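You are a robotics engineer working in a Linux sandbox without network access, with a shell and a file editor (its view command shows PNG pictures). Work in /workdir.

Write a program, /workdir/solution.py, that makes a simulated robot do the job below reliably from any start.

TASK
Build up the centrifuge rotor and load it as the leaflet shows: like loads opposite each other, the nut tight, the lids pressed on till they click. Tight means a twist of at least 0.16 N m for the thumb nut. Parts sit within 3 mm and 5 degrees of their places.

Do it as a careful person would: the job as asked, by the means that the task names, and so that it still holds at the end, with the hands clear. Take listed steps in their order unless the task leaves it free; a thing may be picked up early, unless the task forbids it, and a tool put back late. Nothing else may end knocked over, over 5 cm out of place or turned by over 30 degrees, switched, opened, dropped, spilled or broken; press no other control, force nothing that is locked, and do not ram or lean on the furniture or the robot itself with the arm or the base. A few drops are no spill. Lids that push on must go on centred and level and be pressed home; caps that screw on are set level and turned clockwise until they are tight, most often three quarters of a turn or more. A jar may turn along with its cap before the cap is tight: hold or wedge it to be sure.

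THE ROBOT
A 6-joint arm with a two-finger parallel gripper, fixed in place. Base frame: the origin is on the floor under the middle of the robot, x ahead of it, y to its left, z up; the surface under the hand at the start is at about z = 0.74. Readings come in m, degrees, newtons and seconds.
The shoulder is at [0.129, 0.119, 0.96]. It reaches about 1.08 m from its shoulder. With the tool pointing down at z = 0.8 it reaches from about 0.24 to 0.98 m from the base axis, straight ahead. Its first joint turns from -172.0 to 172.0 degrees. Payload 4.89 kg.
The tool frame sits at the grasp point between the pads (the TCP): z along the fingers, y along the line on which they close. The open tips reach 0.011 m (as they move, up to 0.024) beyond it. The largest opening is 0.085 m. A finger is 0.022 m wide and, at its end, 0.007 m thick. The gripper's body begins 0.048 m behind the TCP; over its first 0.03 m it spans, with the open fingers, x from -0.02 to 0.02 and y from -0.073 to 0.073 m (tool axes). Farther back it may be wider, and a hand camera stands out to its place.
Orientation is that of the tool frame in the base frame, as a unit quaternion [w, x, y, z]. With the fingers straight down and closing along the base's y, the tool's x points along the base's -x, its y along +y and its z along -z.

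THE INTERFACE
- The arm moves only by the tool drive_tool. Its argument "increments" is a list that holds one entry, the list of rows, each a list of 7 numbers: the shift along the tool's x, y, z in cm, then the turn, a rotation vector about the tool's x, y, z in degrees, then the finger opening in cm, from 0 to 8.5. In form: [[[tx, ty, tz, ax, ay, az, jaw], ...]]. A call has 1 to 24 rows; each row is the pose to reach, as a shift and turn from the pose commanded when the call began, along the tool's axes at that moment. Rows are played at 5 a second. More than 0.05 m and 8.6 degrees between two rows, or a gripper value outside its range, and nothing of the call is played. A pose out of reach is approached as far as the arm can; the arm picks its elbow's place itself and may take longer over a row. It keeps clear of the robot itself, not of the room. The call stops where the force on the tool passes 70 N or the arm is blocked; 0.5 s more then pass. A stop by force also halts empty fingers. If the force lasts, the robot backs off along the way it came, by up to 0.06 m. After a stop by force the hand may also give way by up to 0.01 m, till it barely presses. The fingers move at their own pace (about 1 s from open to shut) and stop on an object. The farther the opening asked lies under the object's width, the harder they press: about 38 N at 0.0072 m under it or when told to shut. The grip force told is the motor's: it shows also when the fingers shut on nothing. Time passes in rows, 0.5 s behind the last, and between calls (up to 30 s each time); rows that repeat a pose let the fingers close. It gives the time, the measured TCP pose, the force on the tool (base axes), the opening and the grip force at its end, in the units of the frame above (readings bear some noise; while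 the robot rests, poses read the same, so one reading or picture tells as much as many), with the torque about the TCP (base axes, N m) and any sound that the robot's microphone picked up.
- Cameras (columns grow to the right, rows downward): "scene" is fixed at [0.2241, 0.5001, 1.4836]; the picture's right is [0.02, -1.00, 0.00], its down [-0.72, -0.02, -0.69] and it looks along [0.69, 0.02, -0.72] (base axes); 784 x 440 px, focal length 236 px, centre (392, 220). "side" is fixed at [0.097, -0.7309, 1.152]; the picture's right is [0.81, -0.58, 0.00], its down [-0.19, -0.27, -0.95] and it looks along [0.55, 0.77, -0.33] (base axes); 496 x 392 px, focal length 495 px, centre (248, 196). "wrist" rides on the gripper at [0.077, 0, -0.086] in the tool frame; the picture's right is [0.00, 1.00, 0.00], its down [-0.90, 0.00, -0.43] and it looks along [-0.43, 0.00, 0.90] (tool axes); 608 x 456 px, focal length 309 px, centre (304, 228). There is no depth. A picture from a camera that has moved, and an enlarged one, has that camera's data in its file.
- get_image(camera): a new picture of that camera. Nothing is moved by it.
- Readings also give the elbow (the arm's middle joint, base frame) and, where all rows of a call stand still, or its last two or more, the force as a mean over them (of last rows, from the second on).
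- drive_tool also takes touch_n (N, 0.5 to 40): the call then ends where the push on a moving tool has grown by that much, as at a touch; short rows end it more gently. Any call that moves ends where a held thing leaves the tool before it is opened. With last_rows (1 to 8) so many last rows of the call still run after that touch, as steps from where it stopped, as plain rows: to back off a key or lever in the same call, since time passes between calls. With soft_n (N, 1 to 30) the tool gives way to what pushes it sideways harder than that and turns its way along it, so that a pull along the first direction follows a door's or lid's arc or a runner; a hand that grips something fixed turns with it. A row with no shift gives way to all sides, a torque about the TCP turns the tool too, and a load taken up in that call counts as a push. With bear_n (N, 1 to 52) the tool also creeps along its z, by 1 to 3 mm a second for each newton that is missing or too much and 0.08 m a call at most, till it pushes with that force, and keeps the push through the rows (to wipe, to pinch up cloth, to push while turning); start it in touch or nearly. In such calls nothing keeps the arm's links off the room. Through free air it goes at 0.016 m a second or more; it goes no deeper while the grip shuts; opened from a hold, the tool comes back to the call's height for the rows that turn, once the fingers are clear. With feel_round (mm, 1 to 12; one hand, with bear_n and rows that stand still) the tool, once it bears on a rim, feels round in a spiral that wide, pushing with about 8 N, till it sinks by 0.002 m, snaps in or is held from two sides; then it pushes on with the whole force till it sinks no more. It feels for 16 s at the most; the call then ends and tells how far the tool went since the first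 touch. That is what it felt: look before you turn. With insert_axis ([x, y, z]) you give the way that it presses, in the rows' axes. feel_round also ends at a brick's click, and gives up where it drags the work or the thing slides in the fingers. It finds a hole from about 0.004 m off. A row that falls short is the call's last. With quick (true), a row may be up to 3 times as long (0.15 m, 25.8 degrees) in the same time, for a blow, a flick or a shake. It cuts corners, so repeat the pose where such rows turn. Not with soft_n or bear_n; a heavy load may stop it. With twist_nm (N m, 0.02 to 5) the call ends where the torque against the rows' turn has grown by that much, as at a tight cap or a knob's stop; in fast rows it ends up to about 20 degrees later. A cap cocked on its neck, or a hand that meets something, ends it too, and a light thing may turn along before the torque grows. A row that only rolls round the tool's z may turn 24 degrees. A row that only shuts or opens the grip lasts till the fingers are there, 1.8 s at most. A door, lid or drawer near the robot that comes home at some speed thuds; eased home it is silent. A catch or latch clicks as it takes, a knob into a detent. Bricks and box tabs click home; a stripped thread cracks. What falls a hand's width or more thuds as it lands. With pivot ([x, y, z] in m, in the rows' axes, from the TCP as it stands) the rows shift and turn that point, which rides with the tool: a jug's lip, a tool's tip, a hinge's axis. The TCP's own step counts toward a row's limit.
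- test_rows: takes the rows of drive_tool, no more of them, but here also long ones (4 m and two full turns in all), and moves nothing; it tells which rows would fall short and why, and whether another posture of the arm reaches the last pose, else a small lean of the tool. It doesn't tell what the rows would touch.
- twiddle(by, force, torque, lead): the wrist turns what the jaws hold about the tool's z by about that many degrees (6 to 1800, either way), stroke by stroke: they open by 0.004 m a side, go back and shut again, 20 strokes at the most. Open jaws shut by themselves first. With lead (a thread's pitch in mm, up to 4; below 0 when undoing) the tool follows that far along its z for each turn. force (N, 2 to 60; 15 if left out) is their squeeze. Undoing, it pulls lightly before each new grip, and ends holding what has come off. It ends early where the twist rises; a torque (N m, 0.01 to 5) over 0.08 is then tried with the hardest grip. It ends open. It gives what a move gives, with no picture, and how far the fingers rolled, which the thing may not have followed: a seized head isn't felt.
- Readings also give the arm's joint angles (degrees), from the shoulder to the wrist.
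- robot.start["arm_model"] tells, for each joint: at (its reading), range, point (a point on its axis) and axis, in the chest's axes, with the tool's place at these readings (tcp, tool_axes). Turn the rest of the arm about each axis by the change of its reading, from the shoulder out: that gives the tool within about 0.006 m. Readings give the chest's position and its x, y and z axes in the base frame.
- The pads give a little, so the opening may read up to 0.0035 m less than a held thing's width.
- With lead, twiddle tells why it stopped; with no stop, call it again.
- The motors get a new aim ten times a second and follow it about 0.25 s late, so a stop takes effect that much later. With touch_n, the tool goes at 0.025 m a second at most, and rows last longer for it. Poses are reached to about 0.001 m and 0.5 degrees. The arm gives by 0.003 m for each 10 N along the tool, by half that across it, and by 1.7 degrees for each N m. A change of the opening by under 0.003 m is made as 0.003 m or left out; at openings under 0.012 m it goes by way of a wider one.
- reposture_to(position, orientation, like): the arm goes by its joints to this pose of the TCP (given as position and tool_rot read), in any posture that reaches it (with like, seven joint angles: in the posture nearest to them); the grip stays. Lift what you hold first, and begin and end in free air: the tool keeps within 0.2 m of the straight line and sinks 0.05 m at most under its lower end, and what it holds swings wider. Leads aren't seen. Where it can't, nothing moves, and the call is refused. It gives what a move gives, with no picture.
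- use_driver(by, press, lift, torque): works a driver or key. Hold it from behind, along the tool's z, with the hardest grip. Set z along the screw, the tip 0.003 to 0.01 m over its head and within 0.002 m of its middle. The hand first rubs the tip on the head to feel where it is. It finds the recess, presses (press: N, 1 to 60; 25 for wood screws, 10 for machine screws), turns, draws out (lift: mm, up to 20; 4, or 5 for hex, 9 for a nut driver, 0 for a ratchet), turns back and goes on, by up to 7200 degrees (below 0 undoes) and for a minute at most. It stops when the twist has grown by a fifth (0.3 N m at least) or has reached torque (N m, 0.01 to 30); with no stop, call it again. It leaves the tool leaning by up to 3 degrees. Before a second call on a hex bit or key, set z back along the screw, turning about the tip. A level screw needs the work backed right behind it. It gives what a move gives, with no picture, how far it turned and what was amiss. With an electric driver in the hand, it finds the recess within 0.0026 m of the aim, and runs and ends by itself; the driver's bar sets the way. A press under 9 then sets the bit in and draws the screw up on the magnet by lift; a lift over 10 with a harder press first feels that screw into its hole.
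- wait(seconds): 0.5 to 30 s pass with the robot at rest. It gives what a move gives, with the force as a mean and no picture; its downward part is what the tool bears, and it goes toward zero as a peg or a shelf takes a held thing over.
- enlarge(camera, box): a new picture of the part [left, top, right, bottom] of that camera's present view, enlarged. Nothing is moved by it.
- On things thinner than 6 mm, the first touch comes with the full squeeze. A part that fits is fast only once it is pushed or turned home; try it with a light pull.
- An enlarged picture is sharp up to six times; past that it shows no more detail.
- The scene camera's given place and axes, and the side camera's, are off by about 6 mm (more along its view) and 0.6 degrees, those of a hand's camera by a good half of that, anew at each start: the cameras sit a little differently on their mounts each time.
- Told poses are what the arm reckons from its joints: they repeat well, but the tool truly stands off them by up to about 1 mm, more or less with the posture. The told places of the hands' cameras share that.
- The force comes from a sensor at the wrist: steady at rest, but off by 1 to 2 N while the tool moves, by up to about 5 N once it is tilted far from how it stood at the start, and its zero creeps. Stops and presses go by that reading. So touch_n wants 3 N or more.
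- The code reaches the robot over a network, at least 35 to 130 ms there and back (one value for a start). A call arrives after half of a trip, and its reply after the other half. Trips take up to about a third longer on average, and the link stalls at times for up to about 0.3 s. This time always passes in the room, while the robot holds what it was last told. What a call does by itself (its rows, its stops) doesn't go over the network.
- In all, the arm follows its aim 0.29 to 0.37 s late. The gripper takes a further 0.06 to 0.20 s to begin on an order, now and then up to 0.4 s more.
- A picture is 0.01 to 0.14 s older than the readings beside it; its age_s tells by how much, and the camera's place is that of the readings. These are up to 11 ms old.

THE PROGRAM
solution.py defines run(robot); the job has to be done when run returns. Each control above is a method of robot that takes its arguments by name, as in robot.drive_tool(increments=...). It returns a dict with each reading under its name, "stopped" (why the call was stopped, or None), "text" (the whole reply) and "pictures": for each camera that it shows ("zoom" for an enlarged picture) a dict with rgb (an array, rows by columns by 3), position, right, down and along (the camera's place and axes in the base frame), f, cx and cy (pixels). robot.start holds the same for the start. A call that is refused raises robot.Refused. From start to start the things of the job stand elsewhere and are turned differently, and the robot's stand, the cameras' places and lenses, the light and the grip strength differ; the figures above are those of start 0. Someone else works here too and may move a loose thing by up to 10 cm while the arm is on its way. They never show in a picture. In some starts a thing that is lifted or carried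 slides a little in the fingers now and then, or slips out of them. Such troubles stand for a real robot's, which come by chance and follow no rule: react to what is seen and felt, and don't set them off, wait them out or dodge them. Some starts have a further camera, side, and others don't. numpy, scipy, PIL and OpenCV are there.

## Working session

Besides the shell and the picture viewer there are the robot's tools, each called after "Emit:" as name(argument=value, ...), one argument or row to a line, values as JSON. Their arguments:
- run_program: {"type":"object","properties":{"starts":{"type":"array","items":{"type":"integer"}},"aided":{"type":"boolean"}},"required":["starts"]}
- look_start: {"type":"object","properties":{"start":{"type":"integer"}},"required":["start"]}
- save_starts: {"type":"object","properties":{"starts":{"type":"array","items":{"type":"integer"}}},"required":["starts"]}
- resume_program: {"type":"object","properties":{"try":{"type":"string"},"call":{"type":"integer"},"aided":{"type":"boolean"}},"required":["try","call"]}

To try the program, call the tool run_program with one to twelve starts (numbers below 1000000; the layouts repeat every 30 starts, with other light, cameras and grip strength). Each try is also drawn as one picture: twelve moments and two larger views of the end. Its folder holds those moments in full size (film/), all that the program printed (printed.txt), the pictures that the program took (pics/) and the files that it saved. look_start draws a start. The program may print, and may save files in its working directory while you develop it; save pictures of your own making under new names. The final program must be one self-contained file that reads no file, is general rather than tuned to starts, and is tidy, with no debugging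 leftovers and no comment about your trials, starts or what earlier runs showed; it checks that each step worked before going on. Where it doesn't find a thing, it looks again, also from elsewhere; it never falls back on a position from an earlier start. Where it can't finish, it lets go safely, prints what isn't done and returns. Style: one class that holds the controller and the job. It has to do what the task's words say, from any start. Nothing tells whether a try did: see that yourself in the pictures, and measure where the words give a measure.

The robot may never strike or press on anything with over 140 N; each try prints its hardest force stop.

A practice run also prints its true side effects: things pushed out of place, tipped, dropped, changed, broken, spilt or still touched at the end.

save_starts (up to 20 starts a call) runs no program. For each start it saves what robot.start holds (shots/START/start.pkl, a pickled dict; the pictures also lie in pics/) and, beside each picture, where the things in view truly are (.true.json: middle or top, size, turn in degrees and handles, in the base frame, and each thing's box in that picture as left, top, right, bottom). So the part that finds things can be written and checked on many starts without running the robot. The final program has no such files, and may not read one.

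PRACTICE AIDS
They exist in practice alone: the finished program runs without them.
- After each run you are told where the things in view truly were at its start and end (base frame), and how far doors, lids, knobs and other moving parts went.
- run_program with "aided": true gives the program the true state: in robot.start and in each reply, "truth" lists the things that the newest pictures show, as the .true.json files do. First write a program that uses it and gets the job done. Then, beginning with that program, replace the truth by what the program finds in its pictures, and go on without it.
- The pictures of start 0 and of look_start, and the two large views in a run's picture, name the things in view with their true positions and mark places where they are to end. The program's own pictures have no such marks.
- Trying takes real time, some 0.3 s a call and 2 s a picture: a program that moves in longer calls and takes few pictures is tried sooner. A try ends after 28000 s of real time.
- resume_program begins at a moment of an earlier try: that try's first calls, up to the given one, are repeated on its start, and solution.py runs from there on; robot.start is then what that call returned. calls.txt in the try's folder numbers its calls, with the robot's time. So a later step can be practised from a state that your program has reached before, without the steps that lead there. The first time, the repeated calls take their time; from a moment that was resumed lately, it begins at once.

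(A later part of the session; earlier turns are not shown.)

```bash
cd /workdir; cat dev/p6_job.py
```

```text
# ---------------------------------------------------------------- the job

CRUISE = TABLE + 0.145                     # nothing of the hand or its load travels lower
SIGHT = turn('y', -11)[:3, 2]              # the middle of what the fingers leave free in the picture
ROOM_LOW, ROOM_CELL, ROOM_SIZE = np.array([-0.2, -1.1, TABLE]), 0.01, (160, 220, 60)
REACHABLE = (-0.1, -0.95), (1.3, 1.05)


class RotorJob:
    """Builds up and loads the rotor. A step that goes wrong raises RuntimeError and is tried anew."""

    def __init__(self, robot):
        self.robot = robot
        self.arm = measure_arm(robot.start)
        self.seats, self.things, self.held, self.sounds = empty_seats(), [], None, ''
        self.note(robot.start)
        self.aim, self.jaw = self.tool, WIDEST
        self.first = robot.start['pictures']['wrist']
        self.mount = self.told_mount = inverse(self.tool) @ camera_pose(self.first)
        self.cast = np.ones(3)
        self.room, self.clutter = np.ones(ROOM_SIZE), None
        self.ground = None                 # the outline of the table's part on which things were found
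        self.mishap = None                 # a place at which things may no longer be as known
        self.searched = None               # the last such place
        self.spurned = []                  # holds that failed
        self.blocked = []                  # tool poses at which the arm got stuck
        self.refuted = []                  # things that were not as thought
        self.sweeps = self.setbacks = 0

    # ------------------------------------------------------------ moving

    def note(self, reply):
        w, x, y, z = reply['tool_rot']
        self.tool = shift(*reply['position'])
        self.tool[:3, :3] = Rotation.from_quat([x, y, z, w]).as_matrix()
        self.width = reply['grip_width']
        self.sounds += str(reply.get('heard', ''))
        if self.held:
            self.held.pose = self.tool @ self.held.grip
        return reply

    def rows(self, poses):
        rows, last = [], np.zeros(3)
        for pose in poses:
            six = as_six(inverse(self.aim) @ pose)
            last = min(six[3:], six[3:] - 2 * np.pi * unit(six[3:]), key=lambda way: np.linalg.norm(way - last))
            rows.append(np.r_[100 * six[:3], np.degrees(last), 100 * self.jaw].tolist())
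        return [rows]

    def drive(self, poses, **stops):
        """Plays the poses; tells whether one of the stops that were asked for ended the move."""
        for first in range(0, len(poses), 21):
            before, chunk = self.aim, poses[first:first + 21]
            reply = self.note(self.robot.drive_tool(increments=self.rows(chunk), **stops))
            astray = rows_between(self.tool, chunk[-1], 0.016) > 0.25
            self.aim = self.tool if reply['stopped'] or astray else chunk[-1]
            if self.held and (self.width < self.held.width - 4 * MM or 'left the tool' in str(reply['stopped'])):
                part, self.held = self.held, None
                self.lose(part, 'slipped out of the fingers')
            if reply['stopped'] and stops:
                return True
            if reply['stopped'] or any(key.startswith('out of reach') for key in reply):
                self.retrace([before] + chunk)
                raise RuntimeError('the arm did not get there')
        return False

    def retrace(self, way):
        """Goes back to the beginning of a way on which the arm got stuck."""
        self.aim = self.tool
        self.blocked.append(self.tool)
        passed = way[:max(1, np.argmin([rows_between(pose, self.tool) for pose in way]))]
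        self.note(self.robot.drive_tool(increments=self.rows(line(self.aim, passed[-1]) + passed[-2::-1])))
        self.aim = self.tool

    def close_in(self, goal, touch, step=0.004):
        """Moves the tool from where it truly stands to the goal, but stops at a touch."""
        goal = goal @ inverse(self.tool) @ self.aim
        step = max(step, rows_between(self.aim, goal, 1e-3) * 1e-3 / 20)
        return self.drive(line(self.aim, goal, step), touch_n=touch)

    def set_jaw(self, opening):
        self.jaw = min(opening, WIDEST)
        self.drive([self.aim] * 2)

    def back_off(self, opening):
        """Opens the fingers and draws them back along their length."""
        self.set_jaw(opening)
        away = self.aim @ shift(z=-0.055)
        self.drive(line(self.aim, away, 0.015) + [away])

    def outline(self):
        """Points on the hand and on what it holds, in the tool frame."""
        points = hand_points(round(self.width / MM))
        return np.vstack([points, skin(self.held.kind, self.held.grip)]) if self.held else points

    def raised(self, tool, outline):
        return shift(z=max(0, CRUISE - carry(tool, outline)[:, 2].min())) @ tool

    def free_room(self, points):
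        """How far the nearest of the points is from whatever stands about that is no part."""
        cells = ((points - ROOM_LOW) / ROOM_CELL).T
        return ndimage.map_coordinates(self.room, cells, order=1, mode='nearest').min()

    def slack(self, angles):
        """How far the joints are from the ends of their ranges."""
        return min((angles - self.arm.limits[:, 0]).min(), (self.arm.limits[:, 1] - angles).min())

    def headroom(self, tool, outline):
        """The room left around hand and forearm at this pose; None where the arm can't take it."""
        angles = joints_for(self.arm, tool)
        if angles is None or self.slack(angles) < 0:
            return None
        chain = posture(self.arm, angles)[1]
        links = np.vstack([np.linspace(a, b, n) for a, b, n in zip(chain, chain[1:], (9, 4, 3))])
        return min(self.free_room(carry(tool, outline)), self.free_room(links) - 0.06,
                   links[:, 2].min() - 0.06 - TABLE, gap(links, hulls(self.others()), 0.16) - 0.06)

    def route(self, start, goal):
        """Poses from one raised pose to another that keep clear of tall things."""
        outline, best = self.outline()[::3], (-np.inf, None)
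        for radius, rise in itertools.product((2.0, 0.6, 0.45), (0, 0.04, 0.1, 0.17)):
            stops = [start, goal]
            if (radius, rise) != (2.0, 0):
                outward = [(pose[:3, 3] - self.arm.foot) * [1, 1, 0] for pose in stops]
                stops[1:1] = [shift(*rise * UP - unit(out) * max(0, np.linalg.norm(out) - radius)) @ pose
                              for pose, out in zip(stops, outward)]
            if any(self.headroom(pose, outline) is None for pose in stops):
                continue
            way = [pose for a, b in zip(stops, stops[1:]) for pose in arc(self.arm, a, b) + [b]]
            room = min(min(self.headroom(pose, outline) or 0, carry(pose, outline)[:, 2].min() - CRUISE + 0.04)
                       for pose in way)
            if room > best[0] + 0.003:
                best = room, way
            if room > 0.03:
                break
        if best[0] < 0.003:
            raise RuntimeError('there is no free way for the arm')
        return best[1]

    def rise(self, more=0.0):
        """The poses that lift the hand straight up to where it may travel."""
        return line(self.aim, shift(z=more) @ self.raised(self.aim, self.outline()))

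    def travel(self, goal):
        """Goes up and over to the goal, which lies high enough."""
        way = self.rise()
        self.drive(way + way[-1:] * (len(way) > 1) + self.route(way[-1], goal))

    def playable(self, poses):
        """Whether the robot itself finds nothing against passing through these poses."""
        way, last = [], self.aim
        for pose in poses:
            steps = arc(self.arm, last, pose)
            way += steps[::-len(steps) // 3][::-1]
            last = pose
        try:
            return 'would fall short' not in self.robot.test_rows(increments=self.rows(way))
        except self.robot.Refused:
            return True

    # ------------------------------------------------------------ looking

    def picture(self, points=None):
        """A picture of the hand camera, enlarged around the points if some are given."""
        if points is None:
            shot = self.robot.get_image(camera='wrist')['pictures']['wrist']
        else:
            size = np.array(self.first['rgb'].shape[1::-1])
            lens = Record(pose=self.tool @ self.mount, f=self.first['f'], centre=size / 2)
            pixels = np.clip(project(lens, points)[0], 0, size)
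            half = size / 2 * np.clip((1.15 * np.ptp(pixels, axis=0) / size).max() + 0.05, 1 / 6, 1)
            middle = np.clip((pixels.min(0) + pixels.max(0)) / 2, half, size - half)
            box = np.r_[middle - half, middle + half].round().astype(int).tolist()
            shot = self.robot.enlarge(camera='wrist', box=box)['pictures']['zoom']
        tool = camera_pose(shot) @ inverse(self.told_mount)
        tool[:3, 3] = self.tool[:3, 3]
        self.tool = tool
        if self.held:
            self.held.pose = tool @ self.held.grip
        return Record(rgb=shot['rgb'], f=shot['f'], centre=np.array([shot['cx'], shot['cy']]), tool=tool,
                      pose=tool @ self.mount, hand=placed(hand_blocks(self.width)[:-3], tool), made={},
                      white=self.cast * max(np.percentile(shot['rgb'][::4, ::4].mean(2), 92), 30))

    def close_up(self, thing):
        return self.picture(skin(thing.kind, thing.pose))

    def facing(self, point, yaw, lean, distance):
        """The tool pose that puts a point in the middle of the free part of the picture."""
        tool = hand_at(0, 0, 0, heading(point - self.arm.foot) + yaw, lean)
        tool[:3, 3] = point - tool[:3, :3] @ (self.mount[:3, 3] + distance * SIGHT)
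        return tool

    def look_at(self, point, yaw, lean, distance):
        """Turns the camera to a point, as nearly as it can with this yaw from looking outward and this lean."""
        outline = self.outline()
        options = itertools.product((0, -30, 30, -60, 60, -90, 90, 135, -135), (5, -15, -35), (0, 0.06, 0.14))
        for turned, leaning, farther in sorted(options, key=lambda o: abs(o[0]) + 1.5 * abs(o[1] - lean) + 300 * o[2]):
            tool = self.raised(self.facing(point, yaw + turned, leaning, distance + farther), outline)
            if self.strain(tool, outline) < 4 + lean_of(tool) / 15 and self.playable([tool]):
                return self.travel(tool)
        raise RuntimeError('there is no place to look from')

    def sweep(self):
        """Pairs of pictures over all that the arm can reach: from above, then facing outward."""
        views, spots, other = [], [], self.sweeps % 2
        self.sweeps += 1
        for azimuths, yaw, lean, radius in [(np.linspace(-56, 70, 8 + other), -90, 11, 0.58 - 0.06 * other),
                                            (np.linspace(62, -48, 6 + other), 0, -14, 0.92 - 0.06 * other)]:
            for azimuth in azimuths[::1 if self.tool[1, 3] < 0.08 else -1]:
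                point = self.arm.foot * [1, 1, 0] + turn('z', azimuth)[:3, 0] * radius + TABLE * UP
                spots.append(self.facing(point, yaw, lean, 0.49 / np.cos(np.radians(11 - lean))))
        if self.ground is None:
            self.drive(line(self.aim, shift(z=max(0, TABLE + 0.38 - self.aim[2, 3])) @ self.aim))
        else:
            self.travel(spots[0])
        self.jaw = WIDEST
        for spot, side in itertools.product(spots, (-0.025, 0.025)):
            self.drive(arc(self.arm, self.aim, spot @ shift(y=side)) + [spot @ shift(y=side)])
            views.append(self.picture())
        pixels = np.vstack([view.rgb[::4, ::4].reshape(-1, 3) for view in views])
        white = np.median(pixels[pixels.min(1) >= 0.75 * np.percentile(pixels.min(1), 95)], axis=0)
        self.cast = white / white.mean()
        for view in views:
            view.white = self.cast * view.white.mean()
        return views

    def map_room(self, points):
        """Keeps the distance to whatever the points show, taken as solid down to the table."""
        cells = np.round((points - ROOM_LOW) / ROOM_CELL).astype(int)
        cells, counts = np.unique(cells[((cells >= 0) & (cells < ROOM_SIZE)).all(1)], axis=0, return_counts=True)
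        heights = np.zeros(ROOM_SIZE[:2], int)
        np.maximum.at(heights, tuple(cells[counts > 3, :2].T), cells[counts > 3, 2])
        labels = ndimage.label(ndimage.binary_dilation(heights, np.ones((3, 3))))[0]
        heights[np.bincount(labels.ravel(), heights.ravel() > 0)[labels] < 30] = 0
        solid = (np.arange(ROOM_SIZE[2]) <= heights[..., None]) & (heights[..., None] > 0)
        self.room = ndimage.distance_transform_edt(~solid) * ROOM_CELL if solid.any() else np.ones(ROOM_SIZE)

    def survey(self):
        """Finds the loose things and what else stands about; the first time, also the camera's true place."""
        first, views = self.ground is None, self.sweep()
        pairs = list(zip(views[::2], views[1::2]))
        views = [view for view in views if (view.rgb.min(2) > 0.6 * view.white.min()).mean() > 0.1]
        if first:
            points = np.vstack([raised_points(*pair) for pair in pairs])
            self.map_room(points[points[:, 2] > CRUISE])
            self.calibrate(views)
        self.clutter = np.vstack([raised_points(*pair) for pair in pairs])
        self.revise(views, *REACHABLE, *[(as_laid_out, 0.4)] * first, (lying_flat, 0.28))
        if first:
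            self.ground = cv2.convexHull(np.float32([thing.pose[:2, 3] for thing in self.things]))

    def calibrate(self, views):
        """Finds the hand camera's true place by looking at the coloured parts from all round."""
        self.things, patch = [], patch_of(views, *REACHABLE)
        for kind in (BLUE, YELLOW, BOTTLE, TUBE):
            for score, pose in guesses(patch, kind, as_laid_out(kind)[0]):
                if score > 0.4 - 0.02 * self.setbacks and self.missing(kind) and self.footing(kind, pose, 8 * MM) == 1:
                    self.add(kind, fit(kind, pose, views, []))
        marks, near = self.things, []
        if len(marks) < 3:
            raise RuntimeError('too few parts are in view')
        places = np.array([mark.pose[:3, 3] for mark in marks])
        crowd = np.exp(-dot(places - places[:, None], places - places[:, None]) / 0.12 ** 2).sum(1)
        for yaw in (-135, -45, 45, 135):
            self.look_at(places[crowd.argmax()] + 0.06 * UP, yaw, 5, 0.24)
            near.append(self.picture())
        for _ in range(2):
            self.mount, error = camera_mount(self.mount, views + near, marks)
            for view in views + near:
                view.pose = view.tool @ self.mount
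            for mark in marks:
                mark.pose = fit(mark.kind, mark.pose, views, self.hiders(mark))
        if error > 0.002:
            raise RuntimeError('the pictures do not agree with each other')
        self.things = []

    def search(self, point):
        """Looks around a point from all sides for whatever is missing, and then everywhere if need be."""
< truncated lines 281-501 >
...eans[1] < lean:
                options.append((cost + sum(leans) / 15, cost, part, hold, poses))
        plans, ends = [], {}
        for bound, cost, part, hold, poses in sorted(options, key=lambda option: option[0]):
            while plans and plans[0].cost < bound + 0.6:
                best = plans.pop(0)
                if workable(best):
                    return best
            if id(hold) not in ends:
                ends[id(hold)] = self.stance(part, goals, hold, [hold.width + extra for extra in openings], lean)
            if ends[id(hold)].cost < np.inf:
                take = self.stance(part, poses, hold, hold.openings, 65)
                if take.cost < np.inf:
                    plans.append(Record(cost=cost + take.cost + ends[id(hold)].cost,
                                        part=part, hold=hold, take=take, leave=ends[id(hold)]))
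                    plans.sort(key=lambda entry: entry.cost)
        return next(filter(workable, plans), None)

    def free_spots(self, part):
        """A few places on the table with room all round, the handiest first."""
        spots, blocks = [], hulls(self.others(part))
        for x, y in itertools.product(np.arange(0.1, 1.0, 0.03), np.arange(-0.8, 0.8, 0.03)):
            radius = np.hypot(x - self.arm.foot[0], y)
            if 0.35 < radius < 0.75 and cv2.pointPolygonTest(self.ground, (x, y), True) > 0.02:
                column = np.array([[x, y, TABLE + z] for z in (0.01, 0.06, 0.15)])
                room = min(gap(column, blocks, 0.2), self.free_room(column) - 0.04) - part.kind.radius
                if room > 0.025:
                    spots.append((np.hypot(*column[0, :2] - part.pose[:2, 3]) + abs(radius - 0.55)
                                  + 5 * max(0, 0.08 - room), x, y))
        chosen = []
        for _, x, y in sorted(spots):
            if len(chosen) < 3 and all(np.hypot(x - u, y - v) > 0.1 for u, v in chosen):
                chosen.append((x, y))
        return chosen

    def plan_relay(self, parts):
        """A plan to set one of the parts down where it is easier to take: upright, or else top to the robot."""
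        parts = sorted(parts, key=lambda part: np.linalg.norm(part.pose[:2, 3] - self.tool[:2, 3]))
        for upright, part in itertools.product((True, False), parts):
            if upright and part.kind is TUBE:
                continue
            turns = itertools.product(*(range(0, 360, 30), [0]) if upright else ((-90, -60, -120), (0, 180)))
            goals = [shift(x, y, TABLE) @ turn('z', heading([x, y]) + yaw) @ part.kind.rests[not upright]
                     @ turn('z', spin) for (x, y), (yaw, spin) in itertools.product(self.free_spots(part), turns)]
            plan = goals and self.plan([part], goals, 62, (14, 8))
            if plan:
                return plan
        return None

    # ------------------------------------------------------------ handling

    def take(self, plan):
        """Looks at the part from close by, grips it and lifts it."""
        part, hold = plan.part, plan.hold
        part.pose, self.jaw = plan.take.pose, plan.take.opening
        self.travel(self.raised(plan.take.tool @ shift(z=-0.055), hand_points(round(self.jaw / MM))))
        view = self.picture()
        for thing in self.others():
            if not thing.seated and np.linalg.norm(thing.pose[:3, 3] - part.pose[:3, 3]) < 0.14:
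                if self.confirm(thing, [view], ON_TABLE) < 0.22 and not self.doubts(thing.kind, thing.pose):
                    self.refuted.append(thing)
                    self.lose(thing, 'is not where it was')
        away = self.reach_for(plan) @ shift(z=-0.055)
        self.drive(line(self.aim, away, 0.025) + [away])
        if self.confirm(part, [self.close_up(part)], AS_LYING) < self.bar():
            self.refuted.append(part)
            self.lose(part, 'is not where it was')
        goal = self.reach_for(plan)
        self.close_in(goal @ shift(z=-0.045), 5)
        met = self.close_in(goal, 5) and rows_between(self.tool, goal, 1) > 0.003
        if not met:
            self.set_jaw((hold.width - 10) * MM)
        if met or abs(self.width - hold.width * MM) > 3 * MM:
            self.spurned.append(hold)
            self.back_off(plan.take.opening)
            self.lose(part, 'did not come between the fingers')
        part.hold, part.grip, part.width, self.held = hold, inverse(hold.tool), self.width, part
        part.origin = Record(pose=part.pose, tool=goal, opening=plan.take.opening)
        self.drive(line(self.aim, shift(z=0.04) @ self.aim, 0.015))

    def reach_for(self, plan):
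        """The tool pose that takes the part as it is now known to lie, if the plan still holds."""
        tool = plan.part.pose @ plan.hold.tool
        change = rows_between(tool, plan.take.tool, 0.01)
        if change > 2 or change > 0.3 and self.strain(tool, hand_points(round(self.jaw / MM)), plan.part) == np.inf:
            raise RuntimeError('the %s lies otherwise than thought' % plan.part.kind.name)
        return tool

    def let_go(self, opening):
        self.held = None
        self.back_off(opening)

    def set_down(self, stance):
        """Leaves the held part in a pose on the table or on what it was taken from."""
        part, goal = self.held, stance.pose
        self.travel(self.raised(goal @ inverse(part.grip), self.outline()))
        self.measure_grip()
        tool = goal @ inverse(part.grip)
        self.drive(line(self.aim, shift(z=0.05) @ tool, 0.03))
        self.close_in(shift(z=0.006) @ tool, 5)
        self.close_in(shift(z=-0.005) @ tool, 4, 0.0015)
        self.let_go(stance.opening)
        part.pose = shift(*part.pose[:2, 3] - goal[:2, 3]) @ goal
        if self.confirm(part, [self.close_up(part)], AS_LYING) < self.bar():
            self.lose(part, 'did not stay where it was left')

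    def insert(self, plan, seat, offset):
        """Lowers the held part to the seat, and tells whether it got there; if not, lifts it clear again."""
        part, base = self.held, self.base_of(seat)

        def goal(height):
            return shift(*offset + height * UP) @ self.place_of(seat) @ plan.spin @ inverse(part.grip)

        high = self.raised(goal(seat.entry + 0.02), self.outline())
        aside = shift(*-0.04 * unit(high[:3, 0] * [1, 1, 0])) @ high
        self.travel(aside if self.strain(aside, self.outline()) < plan.leave.cost + 3 else high)
        if self.confirm(base, [self.close_up(base)], AS_FITTED) < self.bar() and not self.doubts(base.kind, base.pose):
            self.refuted.append(base)
            self.mishap = base.pose[:3, 3]
            raise RuntimeError('the %s is not where it was' % base.kind.name)
        self.measure_grip()
        self.drive(line(self.aim, self.raised(goal(seat.entry + 0.02), self.outline())))
        self.close_in(goal(seat.entry + 0.008), 6, 0.005)
        self.drive([self.aim])
        self.measure_grip()
        self.sounds = ''
        self.close_in(goal(seat.entry + 0.003), 6)
        self.close_in(goal(0.004), 8)
        self.close_in(goal(-0.004), 6, 0.0015)
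        left = self.tool[2, 3] - goal(0)[2, 3]
        if left < 0.003 if part.kind is not LID else left < 0.004 and self.press_home():
            return True
        self.drive(line(self.aim, shift(z=seat.entry + 0.014 - left) @ self.aim, 0.015))
        return False

    def press_home(self):
        """Presses on the held lid until it clicks."""
        for force in (26, 36):
            if 'snap' not in self.sounds and 'click' not in self.sounds:
                self.close_in(shift(z=-0.02) @ self.tool, force, 0.0015)
        return 'snap' in self.sounds or 'click' in self.sounds

    def load(self, plan, seat):
        """Takes a part to its seat, and sees that it stays there."""
        part, plan.spin = plan.part, inverse(self.place_of(seat)) @ plan.leave.pose
        self.take(plan)
        offsets = [np.zeros(3)] * 2 + [1.2 * MM * turn('z', a)[:3, 0] for a in (0, 120, 240)]
        if not any(self.insert(plan, seat, offset) for offset in offsets):
            self.spurned.append(plan.hold)
            raise RuntimeError('the %s does not go in' % part.kind.name)
        self.let_go(plan.leave.opening)
        part.pose = self.place_of(seat) @ plan.spin
        if self.confirm(part, [self.close_up(part)], AS_FITTED) < 0.28 or not self.occupy(seat, part):
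            self.lose(part, 'is not in its seat')

    def fetch(self, seat):
        """Fills the seat, or else moves a part so that the seat can be filled next."""
        parts = self.loose(seat.kind)
        goals = [self.place_of(seat) @ turn('z', a) for a in range(0, 360, seat.kind.period or 30)]
        strays = [part for part in parts if part.stray]
        hemming = [thing for thing in self.things if thing.kind.grips and not thing.seated and thing.kind is not
                   seat.kind and any(clearance(part.kind, part.pose, [thing]) < 0.045 for part in parts)]
        for group in filter(None, (strays, parts, hemming)):
            plan = group is not hemming and self.plan(group, goals, seat.lean, (8, 4))
            if plan:
                return self.load(plan, seat)
            plan = self.plan_relay(group)
            if plan:
                self.setbacks += 1
                self.take(plan)
                return self.set_down(plan.leave)
        self.setbacks += 1
        self.drag(parts[self.setbacks % len(parts)])

    def drag(self, part):
        """Presses the shut fingertips lightly on a part that can't be gripped, and draws it into the open."""
        points, others, options = skin(part.kind, part.pose), self.others(part), []
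        middle, outline = middle_of(part.kind, part.pose), hand_points(4)
        top = points[np.argsort(np.linalg.norm(points - middle, axis=1))[:len(points) // 2], 2].max()
        now = clearance(part.kind, part.pose, others)
        for way in (0.04 * turn('z', a)[:3, 0] for a in range(0, 360, 30)):
            rooms = [min(clearance(part.kind, shift(*t * way) @ part.pose, others), self.free_room(points + t * way))
                     for t in (0.3, 0.65, 1)]
            inside = min(cv2.pointPolygonTest(self.ground, (middle + way)[:2].tolist(), True), 0.03)
            for yaw, lean in itertools.product(range(-180, 180, 45), (0, 25)):
                tool = hand_at(*middle[:2], top, heading(way) + yaw, lean) @ shift(z=-tip_reach(0.004))
                if min(rooms) > min(now, 0) - 2 * MM:
                    cost = max(self.strain(pose, outline, part)
                               for pose in (tool, shift(*way) @ tool, self.raised(tool, outline)))
                    options.append((cost - 300 * min(rooms[-1], 0.03) - 200 * inside, tool, way))
        cost, tool, way = min(options, key=lambda option: option[0], default=(np.inf, None, None))
        if cost < np.inf:
            self.jaw = 0.004
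            self.travel(self.raised(tool, outline))
            self.close_in(shift(z=0.01) @ tool, 5)
            self.close_in(shift(z=-0.012) @ tool, 4, 0.0015)
            self.drive(line(self.aim, shift(*way) @ self.aim, 0.004), touch_n=10)
            part.pose = shift(*way) @ part.pose
        else:
            self.refuted.append(part)
            self.setbacks += 2
        self.lose(part, 'could not be gripped where it lay')

    def tighten(self, seat):
        """Runs the nut down its stud until it is tight on the rotor."""
        nut, hub = seat.part, seat.on.part.pose[:3, 3] + ROTOR.height * UP
        tool = hand_at(*hub[:2], nut.pose[2, 3] + 0.005 + tip_reach(0.03), heading(hub - self.arm.foot))
        self.jaw = 0.042
        self.travel(self.raised(tool, self.outline()))
        self.drive(line(self.aim, shift(z=0.02) @ tool))
        self.close_in(tool, 5)
        for _ in range(4):
            reply = self.note(self.robot.twiddle(by=1800, force=15, torque=0.3, lead=1.5))
            self.aim, self.jaw = self.tool, self.width
            tight = 'rose to the torque' in str(reply['stopped'])
            if tight or self.tool[2, 3] - tip_reach(0.03) < hub[2] + 0.002:
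                break
        self.back_off(0.042)
        starts = [(0, shift(*hub + height * MM * UP)) for height in (0, 3, 6, 9)]
        prior = spread(0.5, 0.5, 3, 0.5, 0.5, 1)
        score, nut.pose = best_fit(NUT, starts, [self.close_up(nut)], self.hiders(nut), prior)
        if score < 0.3 and not tight:
            seat.part = None
            self.lose(nut, 'is not on its stud')
        if not tight or nut.pose[2, 3] > hub[2] + 0.003:
            raise RuntimeError('the nut is not tight')
        seat.done = True

    # ------------------------------------------------------------ the whole job

    def advance(self, seat):
        """Takes the next step toward filling the seat."""
        if self.held:
            self.set_down(self.held.origin)
        elif self.ground is None:
            self.survey()
            if any(map(self.missing, KINDS)):
                self.survey()
        elif self.mishap is not None:
            self.searched = self.mishap
            self.search(self.mishap)
        elif seat.part:
            self.tighten(seat)
        elif self.loose(seat.kind) and self.base_of(seat) and (not self.missing(seat.kind) or self.setbacks > 6):
            self.fetch(seat)
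        else:
            self.setbacks += 3
            middle = self.ground.mean((0, 1)) if self.searched is None else self.searched[:2]
            self.search(middle + 0.14 * turn('z', 30 * self.setbacks)[:2, 0])

    def withdraw(self):
        """Leaves what is still held on whatever lies below, and takes the hand out of the way."""
            if self.held:
                self.set_down(self.held.origin)
            if self.held:
                self.close_in(shift(z=TABLE - self.tool[2, 3]) @ self.tool, 5)
                self.let_go(self.width + 0.012)
            self.drive(self.rise(0.06))

    def fill(self, seat):
        """Works at a seat until it is done or there have been too many setbacks; tells which."""
        self.spurned, self.blocked, self.refuted, self.setbacks = [], [], [], 0
        for _ in range(50):
            if seat.done or self.setbacks > 18:
                break
            try:
                self.advance(seat)
            except Exception as trouble:
                print('Setback: %s.' % trouble)
                self.setbacks += 1
        return seat.done

    def work(self):
        for seat in self.seats:
            if not self.fill(seat):
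                break
        self.withdraw()
        undone = collections.Counter(seat.kind.name for seat in self.seats if not seat.done)
        print('Not fitted: %s.' % ', '.join('%d x %s' % (count, name) for name, count in undone.items())
              if undone else 'The rotor is built up and loaded.')


def run(robot):
    RotorJob(robot).work()
```

```bash
cd /workdir; echo '{"limit":6000}' > tmp/cfg.json; sed -n 278,505p dev/p6_job.py
```

```text
    def search(self, point):
        """Looks around a point from all sides for whatever is missing, and then everywhere if need be."""
        self.drive(self.rise())
        self.set_jaw(WIDEST)
        point, views = np.r_[point[:2], TABLE + 0.03], []
        yaws = np.array([-135, -45, 45, 135]) + 25 * (self.setbacks % 3 - 1)
        for yaw in yaws[::1 if wrap(heading(-self.tool[:, 0]) - heading(point - self.arm.foot)) < 0 else -1]:
            self.look_at(point, yaw, -15, 0.3)
            views.append(self.picture())
        self.revise(views, point[:2] - 0.24, point[:2] + 0.24, (lying_flat, 0.42), (tumbled, 0.3))
        self.mishap = None
        if any(map(self.missing, KINDS)):
            self.survey()

    # ------------------------------------------------------------ keeping track of things

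    def others(self, thing=None):
        """The things that stand about, but for this one."""
        return [other for other in self.things if other is not thing and other is not self.held]

    def hiders(self, thing):
        return solids(other for other in self.things if other is not thing)

    def loose(self, kind):
        return [thing for thing in self.things if thing.kind is kind and not thing.seated]

    def missing(self, kind):
        return kind.count - sum(thing.kind is kind for thing in self.things)

    def add(self, kind, pose):
        self.things.append(Record(kind=kind, pose=pose, seated=False, stray=self.ground is not None))

    def lose(self, thing, why):
        """Gives a thing up as missing, to be looked for next."""
        self.things = [other for other in self.things if other is not thing]
        self.mishap = middle_of(thing.kind, thing.pose)
        raise RuntimeError('the %s %s' % (thing.kind.name, why))

    def base_of(self, seat):
        return seat.on.part if seat.on else next(iter(self.loose(STAND)), None)

    def place_of(self, seat):
        return level(self.base_of(seat).pose) @ seat.pose

    def open_seats(self):
        return [seat for seat in self.seats if not seat.part and self.base_of(seat)]

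    def occupy(self, seat, part):
        """Counts the part as seated if it is at the seat."""
        error = inverse(self.place_of(seat)) @ part.pose
        twist = wrap(heading(error[:, 0]), part.kind.period) if part.kind.period else 0
        x, y, z = middle_of(part.kind, error) - [0, 0, part.kind.height / 2]
        if np.hypot(x, y) < 4.5 * MM and abs(z) < 3 * MM and error[2, 2] > np.cos(np.radians(5)) and abs(twist) < 5:
            seat.part, seat.done, part.seated = part, part.kind is not NUT, True
        return part.seated

    def candidates(self, patch, kind, rests):
        """The poses in which the patch may show a thing of this kind that rests in one of the given ways."""
        groups = [list(guesses(patch, kind, rest)) for rest in rests(kind)]
        if rests is tumbled:
            likely = sorted(itertools.chain(*groups), key=lambda guess: -guess[0])[:3000]
            likely = [(score * self.footing(kind, pose, 12 * MM), pose) for score, pose in likely]
            poses = [pose for score, pose in sorted(likely, key=lambda guess: -guess[0])[:300] if score > 0]
            prior, reaches = AS_TUMBLED, (8, 6, 5, 4, 3, 2, 1.5)
        else:
            groups = [(pose for _, pose in group if self.footing(kind, pose, 8 * MM) > 0.6) for group in groups]
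            poses = [pose for group in groups for pose in itertools.islice(group, 2 * self.missing(kind) + 6)]
            prior, reaches = ON_TABLE, (5, 4, 3, 2, 1.5)
        hiders, found = self.hiders(None), []
        for pose in poses + [end_for_end(kind, pose) for pose in poses if abs(pose[2, 2]) < 0.5]:
            pose = fit(kind, pose, patch.views, hiders, prior, reaches=reaches)
            found.append(support(kind, pose, patch.views, hiders, True))
            found[-1].rating *= 0.5 ** self.doubts(kind, pose)
        return found

    def identify(self, patch, kinds, *rounds):
        """Adds the missing things of these kinds; a round has the ways they may rest and the support asked for."""
        found = []
        for rests, least in rounds:
            for kind in filter(self.missing, kinds):
                found += self.candidates(patch, kind, rests)
            for best in sorted(found, key=lambda entry: -entry.rating):
                if best.share > least and self.missing(best.kind):
                    if best.share * self.footing(best.kind, best.pose, 3 * MM) > least:
                        self.add(best.kind, best.pose)

    def doubts(self, kind, pose):
        """How often a thing that was thought to be at this pose has not been found there."""
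        return sum(thing.kind is kind and rows_between(thing.pose, pose, 0.005) < 1 for thing in self.refuted)

    def footing(self, kind, pose, margin):
        """How believable a pose is: less if it is unpropped, jammed into other things, or far from the rest."""
        height, middle = skin(kind, pose)[:, 2].min() - TABLE, middle_of(kind, pose)
        alike = clearance(kind, pose, [thing for thing in self.things if thing.kind.paint == kind.paint])
        if min(alike, height) < -margin or self.free_room(np.array([[*middle[:2], CRUISE]])) < 0.01:
            return 0.0
        apart = min(alike, clearance(kind, pose, [thing for thing in self.things if thing.kind.paint != kind.paint]))
        flat = height < 0.006 and any(abs(rest[2, :3]) @ abs(pose[2, :3]) > 0.995 for rest in kind.rests)
        far = 0 if self.ground is None else -cv2.pointPolygonTest(self.ground, middle[:2].tolist(), True)
        return np.interp(far, (0.2, 0.6), (1, 0)) * (1 if -margin < apart and (flat or apart < margin) else 0.6)

    def revise(self, views, low, high, *rounds):
        """Brings what is known of the things between two corners in line with the views."""
        patch, rotor = patch_of(views, low, high), self.seats[0].part
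        for thing in self.others():
            witness, prior = (rotor, AS_FITTED) if thing.kind is STAND and rotor else (thing, ON_TABLE)
            within = np.all(low < thing.pose[:2, 3]) and np.all(thing.pose[:2, 3] < high)
            if within and not thing.seated and self.confirm(witness, views, prior) < 0.3:
                self.things = self.others(thing)
                if thing.kind is STAND:
                    self.follow(thing, patch)
        for seat in self.open_seats():
            if self.missing(seat.kind):
                pose = fit(seat.kind, self.place_of(seat), views, self.hiders(None), AS_TUMBLED)
                if support(seat.kind, pose, views, self.hiders(None), True).share > 0.45:
                    self.add(seat.kind, pose)
        self.identify(patch, [STAND, RACK], rounds[0])
        self.identify(patch, KINDS, *rounds)
        for seat in self.open_seats():
            any(self.occupy(seat, part) for part in self.loose(seat.kind) if part.kind is not LID)
        for pose, half in hulls(self.things):
            self.clutter = self.clutter[(np.abs(carry(inverse(pose), self.clutter)) > half + 0.022).any(1)]
        self.map_room(self.clutter)

    def follow(self, stand, patch):
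        """Finds the stand anew, and takes along what has been built on it."""
        built = [stand] + [thing for thing in self.things if thing.seated]
        self.things = [thing for thing in self.things if not thing.seated]
        self.identify(patch, [STAND], (as_laid_out, 0.3))
        if not self.missing(STAND):
            found = self.things.pop().pose
            change = found @ turn('z', -90 * round(heading((inverse(stand.pose) @ found)[:, 0]) / 90))
            change = change @ inverse(stand.pose)
            for thing in built:
                thing.pose = change @ thing.pose
        self.things += built

    def confirm(self, thing, views, prior):
        """Refines a thing's pose, and tells how well the views bear it out (nan if they don't show its place)."""
        kind, pose, hiders = thing.kind, thing.pose, self.hiders(thing)
        views = [view for view in views if len(showing(view, kind, pose, view.hand + hiders))
                 > max(18, 0.1 * kind.edges[:, 12].sum())]
        if not views:
            return np.nan
        starts = [(0, pose)] + [(0.03, end_for_end(kind, pose))] * (prior is AS_LYING and kind.period == 180)
        starts += [(0.08, shift(*aside * turn('z', a)[:3, 0]) @ pose)
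                   for aside in (0.003, 0.008)[:1 if prior is AS_FITTED else 2] for a in range(0, 360, 60)]
        score, pose = best_fit(kind, starts, views, hiders, prior)
        if score > self.bar():
            thing.pose = pose
        return score

    def bar(self):
        """The support from which on a fit is believed; less is asked each time that it has led nowhere."""
        return max(0.28, 0.4 - 0.03 * len(self.refuted))

    def measure_grip(self):
        """Finds how the held part sits in the fingers, where it may have slid."""
        part = self.held
        view = self.close_up(part)
        frame = view.tool @ shift(z=tip_reach(self.width) - 0.008)
        falls = [unit(-tool[2, :3] * [1, 0, 1]) for tool in (view.tool, part.origin.tool)]
        prior = AS_HELD + sum(np.outer(*[np.r_[2 * MM * fall, 0, 0, 0]] * 2) for fall in falls)
        moves = [(0, np.eye(4))]
        moves += [(0.02, shift(*slide * MM * fall)) for slide in (4, 8, 12) for fall in falls]
        moves += [(0.1, shift(x * MM, 0, z * MM) @ turn('y', swing)) for x, z, swing
                  in itertools.product(range(-12, 13, 4), (-4, 0, 4, 8), (0, -5, 5, -10, 10))]
        taken = inverse(frame) @ view.tool @ inverse(part.hold.tool)
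        starts = [(handicap, frame @ move @ taken) for handicap, move in moves]
        score, pose = best_fit(part.kind, starts, [view], self.hiders(part), prior, frame)
        if score > 0.3:
            part.pose, part.grip = pose, inverse(view.tool) @ pose

    # ------------------------------------------------------------ planning

    def strain(self, tool, outline, part=None):
        """What speaks against a tool pose: lean, joints near their ends, little room. Infinite if it can't be."""
        room = self.headroom(tool, outline)
        if room is None or room < 0.006:
            return np.inf
        angles, points, others = joints_for(self.arm, tool), carry(tool, outline), self.others(part)
        loose = gap(points, hulls(thing for thing in others if thing.kind.grips and not thing.seated), 0.012)
        firm = gap(points, hulls(thing for thing in others if not thing.kind.grips or thing.seated), 0.005)
        firm, slack = min(firm, points[:, 2].min() - TABLE - MM), self.slack(angles)
        if slack < 8 or not 20 < angles[4] < 143 or loose < 0.002 or firm < 0.3 * MM:
            return np.inf
        return (lean_of(tool) / 15 + 3 * abs(tool[2, 1]) + max(0, 25 - slack) / 8 + (angles[5] / 200) ** 2
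                + max(0, 0.035 - room) / 0.006 + (0.012 - loose) / 0.003 + (1 - firm / 0.005) ** 2
                + 5 * sum(rows_between(tool, other, 0.02) < 2.5 for other in self.blocked))

    def stance(self, part, poses, hold, openings, lean):
        """The best of the poses for the part to be taken up or left in, with this hold."""
        best = Record(cost=np.inf)
        closed = hand_points(hold.width)
        loaded = np.vstack([closed, skin(part.kind, inverse(hold.tool))])
        for pose, (rank, opening) in itertools.product(poses, enumerate(openings)):
            tool = pose @ hold.tool
            if lean_of(tool) > lean or lean_of(tool) / 15 + 3 * abs(tool[2, 1]) + rank >= best.cost:
                continue
            opened, away = hand_points(opening), tool @ shift(z=-0.055)
            cost = 0
            for stop, outline in [(tool, np.vstack([closed, opened])), (self.raised(tool, loaded), loaded),
                                  (self.raised(away, opened), opened), (away, opened),
                                  (tool @ shift(z=-0.025), opened), (shift(z=0.04) @ tool, closed)]:
                cost = max(cost, rank + self.strain(stop, outline, part))
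                if cost >= best.cost:
                    break
            else:
                best = Record(cost=cost, pose=pose, tool=tool, opening=opening * MM, high=self.raised(tool, loaded))
        return best

    def plan(self, parts, goals, lean, openings):
        """The best hold in which one of the parts can be taken up and left in one of the goal poses."""
        def workable(plan):
            return self.playable([plan.take.high, plan.take.tool, plan.take.high, plan.leave.high, plan.leave.tool])

        kind, options = parts[0].kind, []
        spins = [turn('z', a) for a in range(0, 360, kind.period or 30)]
        for part, hold in itertools.product(parts, holds_for(kind.name)):
            poses = [part.pose @ spin for spin in spins]
            leans = [min(lean_of(pose @ hold.tool) for pose in side) for side in (poses, goals[:48])]
            cost = hold.cost + 1.5 * sum(hold is other for other in self.spurned)
            if leans[0] < 65 and leans[1] < lean:
                options.append((cost + sum(leans) / 15, cost, part, hold, poses))
        plans, ends = [], {}
        for bound, cost, part, hold, poses in sorted(options, key=lambda option: option[0]):
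            while plans and plans[0].cost < bound + 0.6:
```

```bash
cd /workdir; cat dev/p5_find.py
```

```text
# ---------------------------------------------------------------- fitting shapes to pictures

HUES = {'red': (0, 20, 0.4), 'yellow': (45, 19, 0.45), 'green': (135, 27, 0.33),
        'teal': (186, 20, 0.2), 'blue': (222, 17, 0.4)}


def tint(view, paint):
    """Where a view shows one of the parts' colours, as 0 or 255."""
    if paint not in view.made:
        balanced = cv2.GaussianBlur(view.rgb, (0, 0), 0.7) / view.white.astype(np.float32)
        hue, sat, value = cv2.split(cv2.cvtColor(balanced, cv2.COLOR_RGB2HSV))
        masks = {name: (np.abs((hue + 180 - middle) % 360 - 180) < half) & (sat > least) & (value > 0.16)
                 for name, (middle, half, least) in HUES.items()}
        masks['black'] = (value < 0.36) & ((sat < 0.35) | (value < 0.16))
        masks['plain'] = (value > 0.3) & (sat < 0.2)
        for name, mask in masks.items():
            view.made[name] = cv2.dilate(mask * np.uint8(255), np.ones((3, 3))) & unhidden(view)
    return view.made[paint]


def unhidden(view):
    """Where the hand leaves the view free, as 0 or 255."""
    if 'free' not in view.made:
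        rows, cols = view.rgb.shape[:2]
        eye, pixels = view.pose[:3, 3], np.mgrid[4:cols:8, 4:rows:8].T
        hidden = behind(eye + rays(view, pixels).reshape(-1, 3), eye, view.hand, 2 * MM)
        view.made['free'] = cv2.resize(~hidden.reshape(pixels.shape[:2]) * np.uint8(255), (cols, rows))
    return view.made['free']


def edge_runs(view):
    """How the edges in a view run if they are level, as the cosine and sine of twice the angle."""
    if 'runs' not in view.made:
        rows, cols = view.rgb.shape[:2]
        picture = cv2.GaussianBlur(view.rgb.astype(np.float32), (0, 0), 0.7)
        u, v = ((np.arange(n, dtype=np.float32) + 0.5 - float(c)) / float(view.f)
                for n, c in zip((cols, rows), view.centre))
        du, dv = cv2.Sobel(picture, -1, 1, 0), cv2.Sobel(picture, -1, 0, 1)
        dx, dy = (du * (a - c * u[None, :, None]) + dv * (b - c * v[:, None, None])
                  for a, b, c in view.pose[:2, :3].tolist())
        runs = cv2.merge([np.einsum('ijk,ijk->ij', a, b) for a, b in ((dx + dy, dx - dy), (dx, 2 * dy))])
        runs /= (np.einsum('ijk,ijk->ij', dx, dx) + np.einsum('ijk,ijk->ij', dy, dy)
                 + float(0.2 * view.white.mean()) ** 2)[..., None]
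        runs = cv2.GaussianBlur(runs, (0, 0), 1.6 * MM * view.f / (view.pose[2, 3] - TABLE))
        view.made['runs'] = runs * (unhidden(view) > 0)[..., None]
    return view.made['runs']


def warped(view, image, origin, right, down, size):
    """An image of the view, laid on the plane grid with this origin and these steps."""
    lens = np.array([[view.f, 0, view.centre[0] - 0.5], [0, view.f, view.centre[1] - 0.5], [0, 0, 1]])
    matrix = lens @ view.pose[:3, :3].T @ np.c_[right, down, origin - view.pose[:3, 3]]
    return cv2.warpPerspective(image, matrix, size, flags=cv2.INTER_LINEAR | cv2.WARP_INVERSE_MAP)


def misfit(view, kind, pose, reach, others):
    """For each edge sample in view: its point, the way it is pulled, how far, and the weight."""
    edges = moved(kind.edges[showing(view, kind, pose, view.hand + others)], pose)
    if len(edges) < 12:
        return None
    pixels, across, offset, strength, scale = match_edges(view, edges, reach)
    local = carry(inverse(view.pose), edges[:, :3])
    pull = np.c_[across, -(across * local[:, :2]).sum(1) / local[:, 2]] @ view.pose[:3, :3].T
    miss = offset * scale
    length = edges[:, 14] * np.linalg.norm(np.cross(edges[:, 3:6], unit(edges[:, :3] - view.pose[:3, 3])), axis=1)
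    weight = strength * length / max(0.02, length.sum() / 6) / (1 + (miss / np.maximum(reach / 2, scale)) ** 2) ** 2
    blur = np.hypot(0.4 * MM, 0.8 * scale)
    return Record(points=edges[:, :3], pixels=pixels, across=across, painted=edges[:, 13] > 0, length=length,
                  pull=pull, miss=miss, weight=4 * weight / blur ** 2, scale=scale, blur=blur,
                  met=strength * np.exp(-(miss / blur) ** 2))


def distinct_length(found):
    """The length that each sample stands for, shared out where several edges fall on one line."""
    apart = (found.pixels[:, None] - found.pixels) * found.scale[:, None, None]
    across = dot(apart, found.across[:, None])
    along = np.sqrt(np.abs(dot(apart, apart) - across ** 2))
    near = np.exp(-(across / (2 * found.blur[:, None])) ** 2) * np.maximum(0, 1 - along / 0.006)
    return found.length / np.maximum(1, near @ found.length / 0.006)


def spread(x, y, z, about_x, about_y, about_z):
    """What is expected of a pose's error (mm, degrees), as a covariance."""
    return np.diag(np.r_[np.array([x, y, z]) * MM, np.radians([about_x, about_y, about_z])] ** 2)


ON_TABLE = spread(20, 20, 0.01, 0.01, 0.01, 30)
AS_LYING = spread(8, 8, 0.2, 0.3, 0.3, 15)
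AS_TUMBLED = spread(8, 8, 5, 10, 10, 15)
AS_FITTED = spread(3, 3, 0.2, 0.3, 0.3, 3)
AS_HELD = spread(0.5, 0.5, 0.5, 1.0, 0.3, 1.0)
CHANCE = 0.2                               # the share of edges that clutter shows anyway


def fit(kind, pose, views, others, prior=ON_TABLE, frame=None, reaches=(4, 3, 2, 1.2, 0.8)):
    """The pose near the given one at which the kind's edges best meet those in the views."""
    frame = shift(*middle_of(kind, pose)) if frame is None else frame
    local, six, firmness = inverse(frame) @ pose, np.zeros(6), np.linalg.inv(prior)
    for reach in reaches:
        matrix, vector = firmness.copy(), -firmness @ six
        for found in filter(None, (misfit(view, kind, pose, reach * MM, others) for view in views)):
            pull = found.pull @ frame[:3, :3]
            rows = np.c_[pull, np.cross(carry(inverse(frame), found.points), pull)]
            matrix += rows.T @ (rows * found.weight[:, None])
            vector += rows.T @ (found.weight * found.miss)
        six = as_six(nudge(np.linalg.solve(matrix, vector)) @ nudge(six))
        pose = frame @ nudge(six) @ local
    return pose


def support(kind, pose, views, others, coloured=False):
    """How well the views bear out the kind at this pose.

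    Gives the share of its edges that they show, less if asked and the colour is wrong, the
    length of these edges, and a rating that grows with both.
    """
    met = total = shown = painted = count = 1e-9
    for view in views:
        found = misfit(view, kind, pose, 1.0 * MM, others)
        if found:
            length = distinct_length(found)
            met, total, count = met + found.met @ length, total + length.sum(), count + 1
            if coloured:
                shown += read(tint(view, kind.paint), found.pixels[None])[0] / 255 @ (found.painted * length)
                painted += found.painted @ length
    met *= np.clip(shown / (0.35 * painted), kind.clear, 1)
    return Record(kind=kind, pose=pose, share=met / (total + 0.001), length=total + 0.001,
                  rating=(met - CHANCE * total) / np.sqrt(count))


def best_fit(kind, starts, views, others, prior, frame=None):
    """The best share of edges shown and its pose, from pairs of a handicap and a pose to begin at."""
    best, rank, usual = None, -1, None
    for handicap, start in starts:
        if rank < 0.95 - 5 * handicap:
            found = support(kind, fit(kind, start, views, others, prior, frame), views, others)
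            usual = usual or found.length
            value = CHANCE + (found.share - CHANCE) * min(found.length / usual, 1.5) - handicap
            if value > rank:
                best, rank = found, value
    return best.share, best.pose


def middle_of(kind, pose):
    return carry(pose, [0, 0, kind.height / 2])


def end_for_end(kind, pose):
    """A part's pose with its top where its foot is."""
    middle = middle_of(kind, pose)
    if abs(pose[2, 2]) < 0.5:
        return shift(*middle) @ turn('z', 180) @ shift(*-middle) @ pose
    return pose @ shift(z=kind.height) @ turn('x', 180)


CELL, RISE = 0.003, 0.005


def patch_of(views, low, high):
    """The part of the table between two corners, as these views show it."""
    size = tuple(int(count) for count in (np.array(high) - low) / CELL)
    return Record(views=views, low=np.array(low), size=size, maps={})


def level_map(patch, storey, name):
    """The mean of the views' edge runs, or of a colour, at a height over a patch of the table."""
    if (storey, name) not in patch.maps:
        grid = np.r_[patch.low, TABLE + storey * RISE], [CELL, 0, 0], [0, CELL, 0], patch.size
        total = np.zeros(patch.size[::-1] + (1 + (name == 'runs'),), np.float32)
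        for view in patch.views:
            image = edge_runs(view) if name == 'runs' else unhidden(view) if name == 'free' else tint(view, name)
            cv2.accumulate(warped(view, image, *grid), total)
        layers = cv2.split(total)
        if name != 'free':
            count = level_map(patch, storey, 'free')[0] + 80
            layers = [layer * (255 if name == 'runs' else 1) / count for layer in layers]
        patch.maps[storey, name] = layers
    return patch.maps[storey, name]


def guesses(patch, kind, rest):
    """Scores and poses, the likeliest first, for a kind that rests on the patch in the given way."""
    above = Record(pose=shift(z=3) @ turn('x', 180), f=100, centre=np.array([50, 50]), rgb=np.zeros((100, 100)))
    edges = moved(kind.edges[showing(above, kind, rest)], rest)
    edges = edges[np.unique(np.round(edges[:, :3] / (kind.radius / 5 + MM)), axis=0, return_index=True)[1]]
    painted = edges[edges[:, 13] > 0]
    painted = painted[::len(painted) // 12 + 1]
    span = (kind.period or 1) if abs(rest[2, 2]) > 0.9 else 360
    extent = np.hypot(edges[:, 0], edges[:, 1]).max()
    pad = int(extent / CELL) + 2
    height, width = patch.size[1] - 2 * pad, patch.size[0] - 2 * pad

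    def window(edge, name):
        col, row = np.round(edge[:2] / CELL).astype(int) + pad
        return [layer[row:row + height, col:col + width] for layer in level_map(patch, round(edge[2] / RISE), name)]

    best, best_yaw, score, colour = np.zeros((4, height, width), np.float32)
    for yaw in np.linspace(0, span, int(np.radians(span) * extent / 0.006) + 1, endpoint=False):
        score[:] = colour[:] = 0
        for edge in moved(edges, turn('z', yaw)):
            angle = 2 * np.arctan2(edge[3], -edge[4])
            for layer, factor in zip(window(edge, 'runs'), (np.cos(angle), np.sin(angle))):
                cv2.scaleAdd(layer, factor / len(edges), score, score)
        for edge in moved(painted, turn('z', yaw)):
            cv2.scaleAdd(window(edge, kind.paint)[0], 1 / (0.6 * len(painted)), colour, colour)
        score *= np.clip(colour, kind.clear, 1, out=colour)
        best_yaw[score > best] = yaw
        np.maximum(best, score, out=best)
    peaks = np.argwhere((best == cv2.dilate(best, np.ones((7, 7)))) & (best > 0.1))
    for row, col in sorted(peaks.tolist(), key=lambda peak: -best[tuple(peak)])[:60]:
        x, y = patch.low + (np.array([col, row]) + pad) * CELL
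        yield best[row, col], shift(x, y, TABLE) @ turn('z', best_yaw[row, col]) @ rest


def raised_points(one, other):
    """Points above the table that two views from side by side both show clearly."""
    base = other.pose[:3, 3] - one.pose[:3, 3]
    right = unit(base)
    down = unit(np.cross(right, UP))
    ahead, f, size = np.cross(right, down), 260, (760, 480)
    corner = ahead - (size[0] * right + size[1] * down) / (2 * f)
    greys, frees = ([warped(view, image(view), view.pose[:3, 3] + corner, right / f, down / f, size)
                     for view in (one, other)]
                    for image in (lambda view: cv2.cvtColor(view.rgb, cv2.COLOR_RGB2GRAY), unhidden))
    least = int(f * np.linalg.norm(base) / (one.pose[2, 3] - TABLE + 0.9))
    matcher = cv2.StereoBM_create(80, 11)
    matcher.setMinDisparity(least)
    matcher.setTextureThreshold(900)
    matcher.setUniquenessRatio(25)
    matcher.setDisp12MaxDiff(1)
    matcher.setSpeckleWindowSize(60)
    matcher.setSpeckleRange(12)
    disparity = matcher.compute(*greys) / 16
    frees = [cv2.erode(free, np.ones((15, 15))) > 200 for free in frees]
    rows, cols = np.nonzero((disparity > least) & frees[0])
    disparity = disparity[rows, cols]
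    points = one.pose[:3, 3] + ((corner + (cols[:, None] * right + rows[:, None] * down) / f)
                                * (f * np.linalg.norm(base) / disparity)[:, None])
    return points[frees[1][rows, cols - disparity.astype(int)] & (points[:, 2] > TABLE + 0.025)]


def solids(things):
    return [piece for thing in things for piece in placed(thing.kind.solid, thing.pose)]


def hulls(things):
    return [piece for thing in things for piece in placed(thing.kind.hull, thing.pose)]


def skin(kind, pose):
    return carry(pose, kind.edges[kind.skin, :3])


def clearance(kind, pose, things):
    """The room between a part at this pose and the things; below zero if they overlap."""
    def body(kind, pose):
        return np.vstack([skin(kind, pose), *[where[:3, 3] for where, _ in placed(kind.hull, pose)]])

    def racked(kind, pose, other):
        return other is RACK and not kind.period and pose[2, 2] > 0.9

    near = [thing for thing in things
            if np.linalg.norm(thing.pose[:2, 3] - pose[:2, 3]) < thing.kind.radius + kind.radius + 0.13
            and not racked(kind, pose, thing.kind) and not racked(thing.kind, thing.pose, kind)]
    return min([gap(body(kind, pose), hulls(near)),
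                *[gap(body(thing.kind, thing.pose), placed(kind.hull, pose)) for thing in near]])


def as_laid_out(kind):
    """How a kind is most likely found: lids on their side, tubes in the rack, all else upright."""
    return [shift(z=0.005)] if kind is TUBE else [kind.rests[kind is LID]]


def lying_flat(kind):
    return kind.rests + as_laid_out(kind) * (kind is TUBE)


def tumbled(kind):
    """The ways in which a part that fell may lie: flat or leaning, on the table or on other things."""
    if not kind.grips:
        return []
    leaning = [grounded(kind.edges, turn('x', tip) @ turn('z', spin)) for tip in range(15, 180, 15)
               for spin in np.linspace(0, kind.period, int(kind.period / 22 * np.sin(np.radians(tip))) + 1, False)]
    return [shift(z=z * MM) @ rest for z in (0, 12, 30, 50, 70, 90, 110) for rest in kind.rests + leaning]


def camera_mount(mount, views, marks):
    """The hand camera's place in the tool frame on which the views agree about the marks' tops.

    Gives the mount and the typical disagreement that is left (m).
    """
    tops = np.array([carry(mark.pose, [0, 0, mark.kind.height]) for mark in marks])
    sightings = []
    for view, (k, mark) in itertools.product(views, enumerate(marks)):
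        others = solids(other for other in marks if other is not mark)
        shown = len(showing(view, mark.kind, mark.pose, view.hand + others))
        if shown > 0.8 * len(showing(view, mark.kind, mark.pose)) > 30:
            prior = spread(30, 30, 12, 1, 1, 10)
            pose = fit(mark.kind, mark.pose, [view], others, prior, reaches=(8, 6, 4, 3, 2, 1.2))
            if support(mark.kind, pose, [view], others, True).share > 0.4:
                top = carry(inverse(view.pose), carry(pose, [0, 0, mark.kind.height]))
                sightings.append((inverse(view.tool), k, top[:2] / top[2]))
    if len(sightings) < 12:
        return mount, np.inf
    backs, index, seen = (np.array(column) for column in zip(*sightings))

    def misses(x):
        points = np.c_[tops[:, :2] + x[6:].reshape(-1, 2) * MM, tops[:, 2], np.ones(len(tops))][index]
        local = np.einsum('nij,nj->ni', inverse(mount @ nudge(x[:6] * MM)) @ backs, points)
        return np.r_[((local[:, :2] / local[:, 2:3] - seen) / 0.001).ravel(), x[:6] / 10]

    best = optimize.least_squares(misses, np.zeros(6 + 2 * len(marks)), loss='soft_l1')
    return mount @ nudge(best.x[:6] * MM), np.median(np.abs(best.fun)) * 0.001
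```

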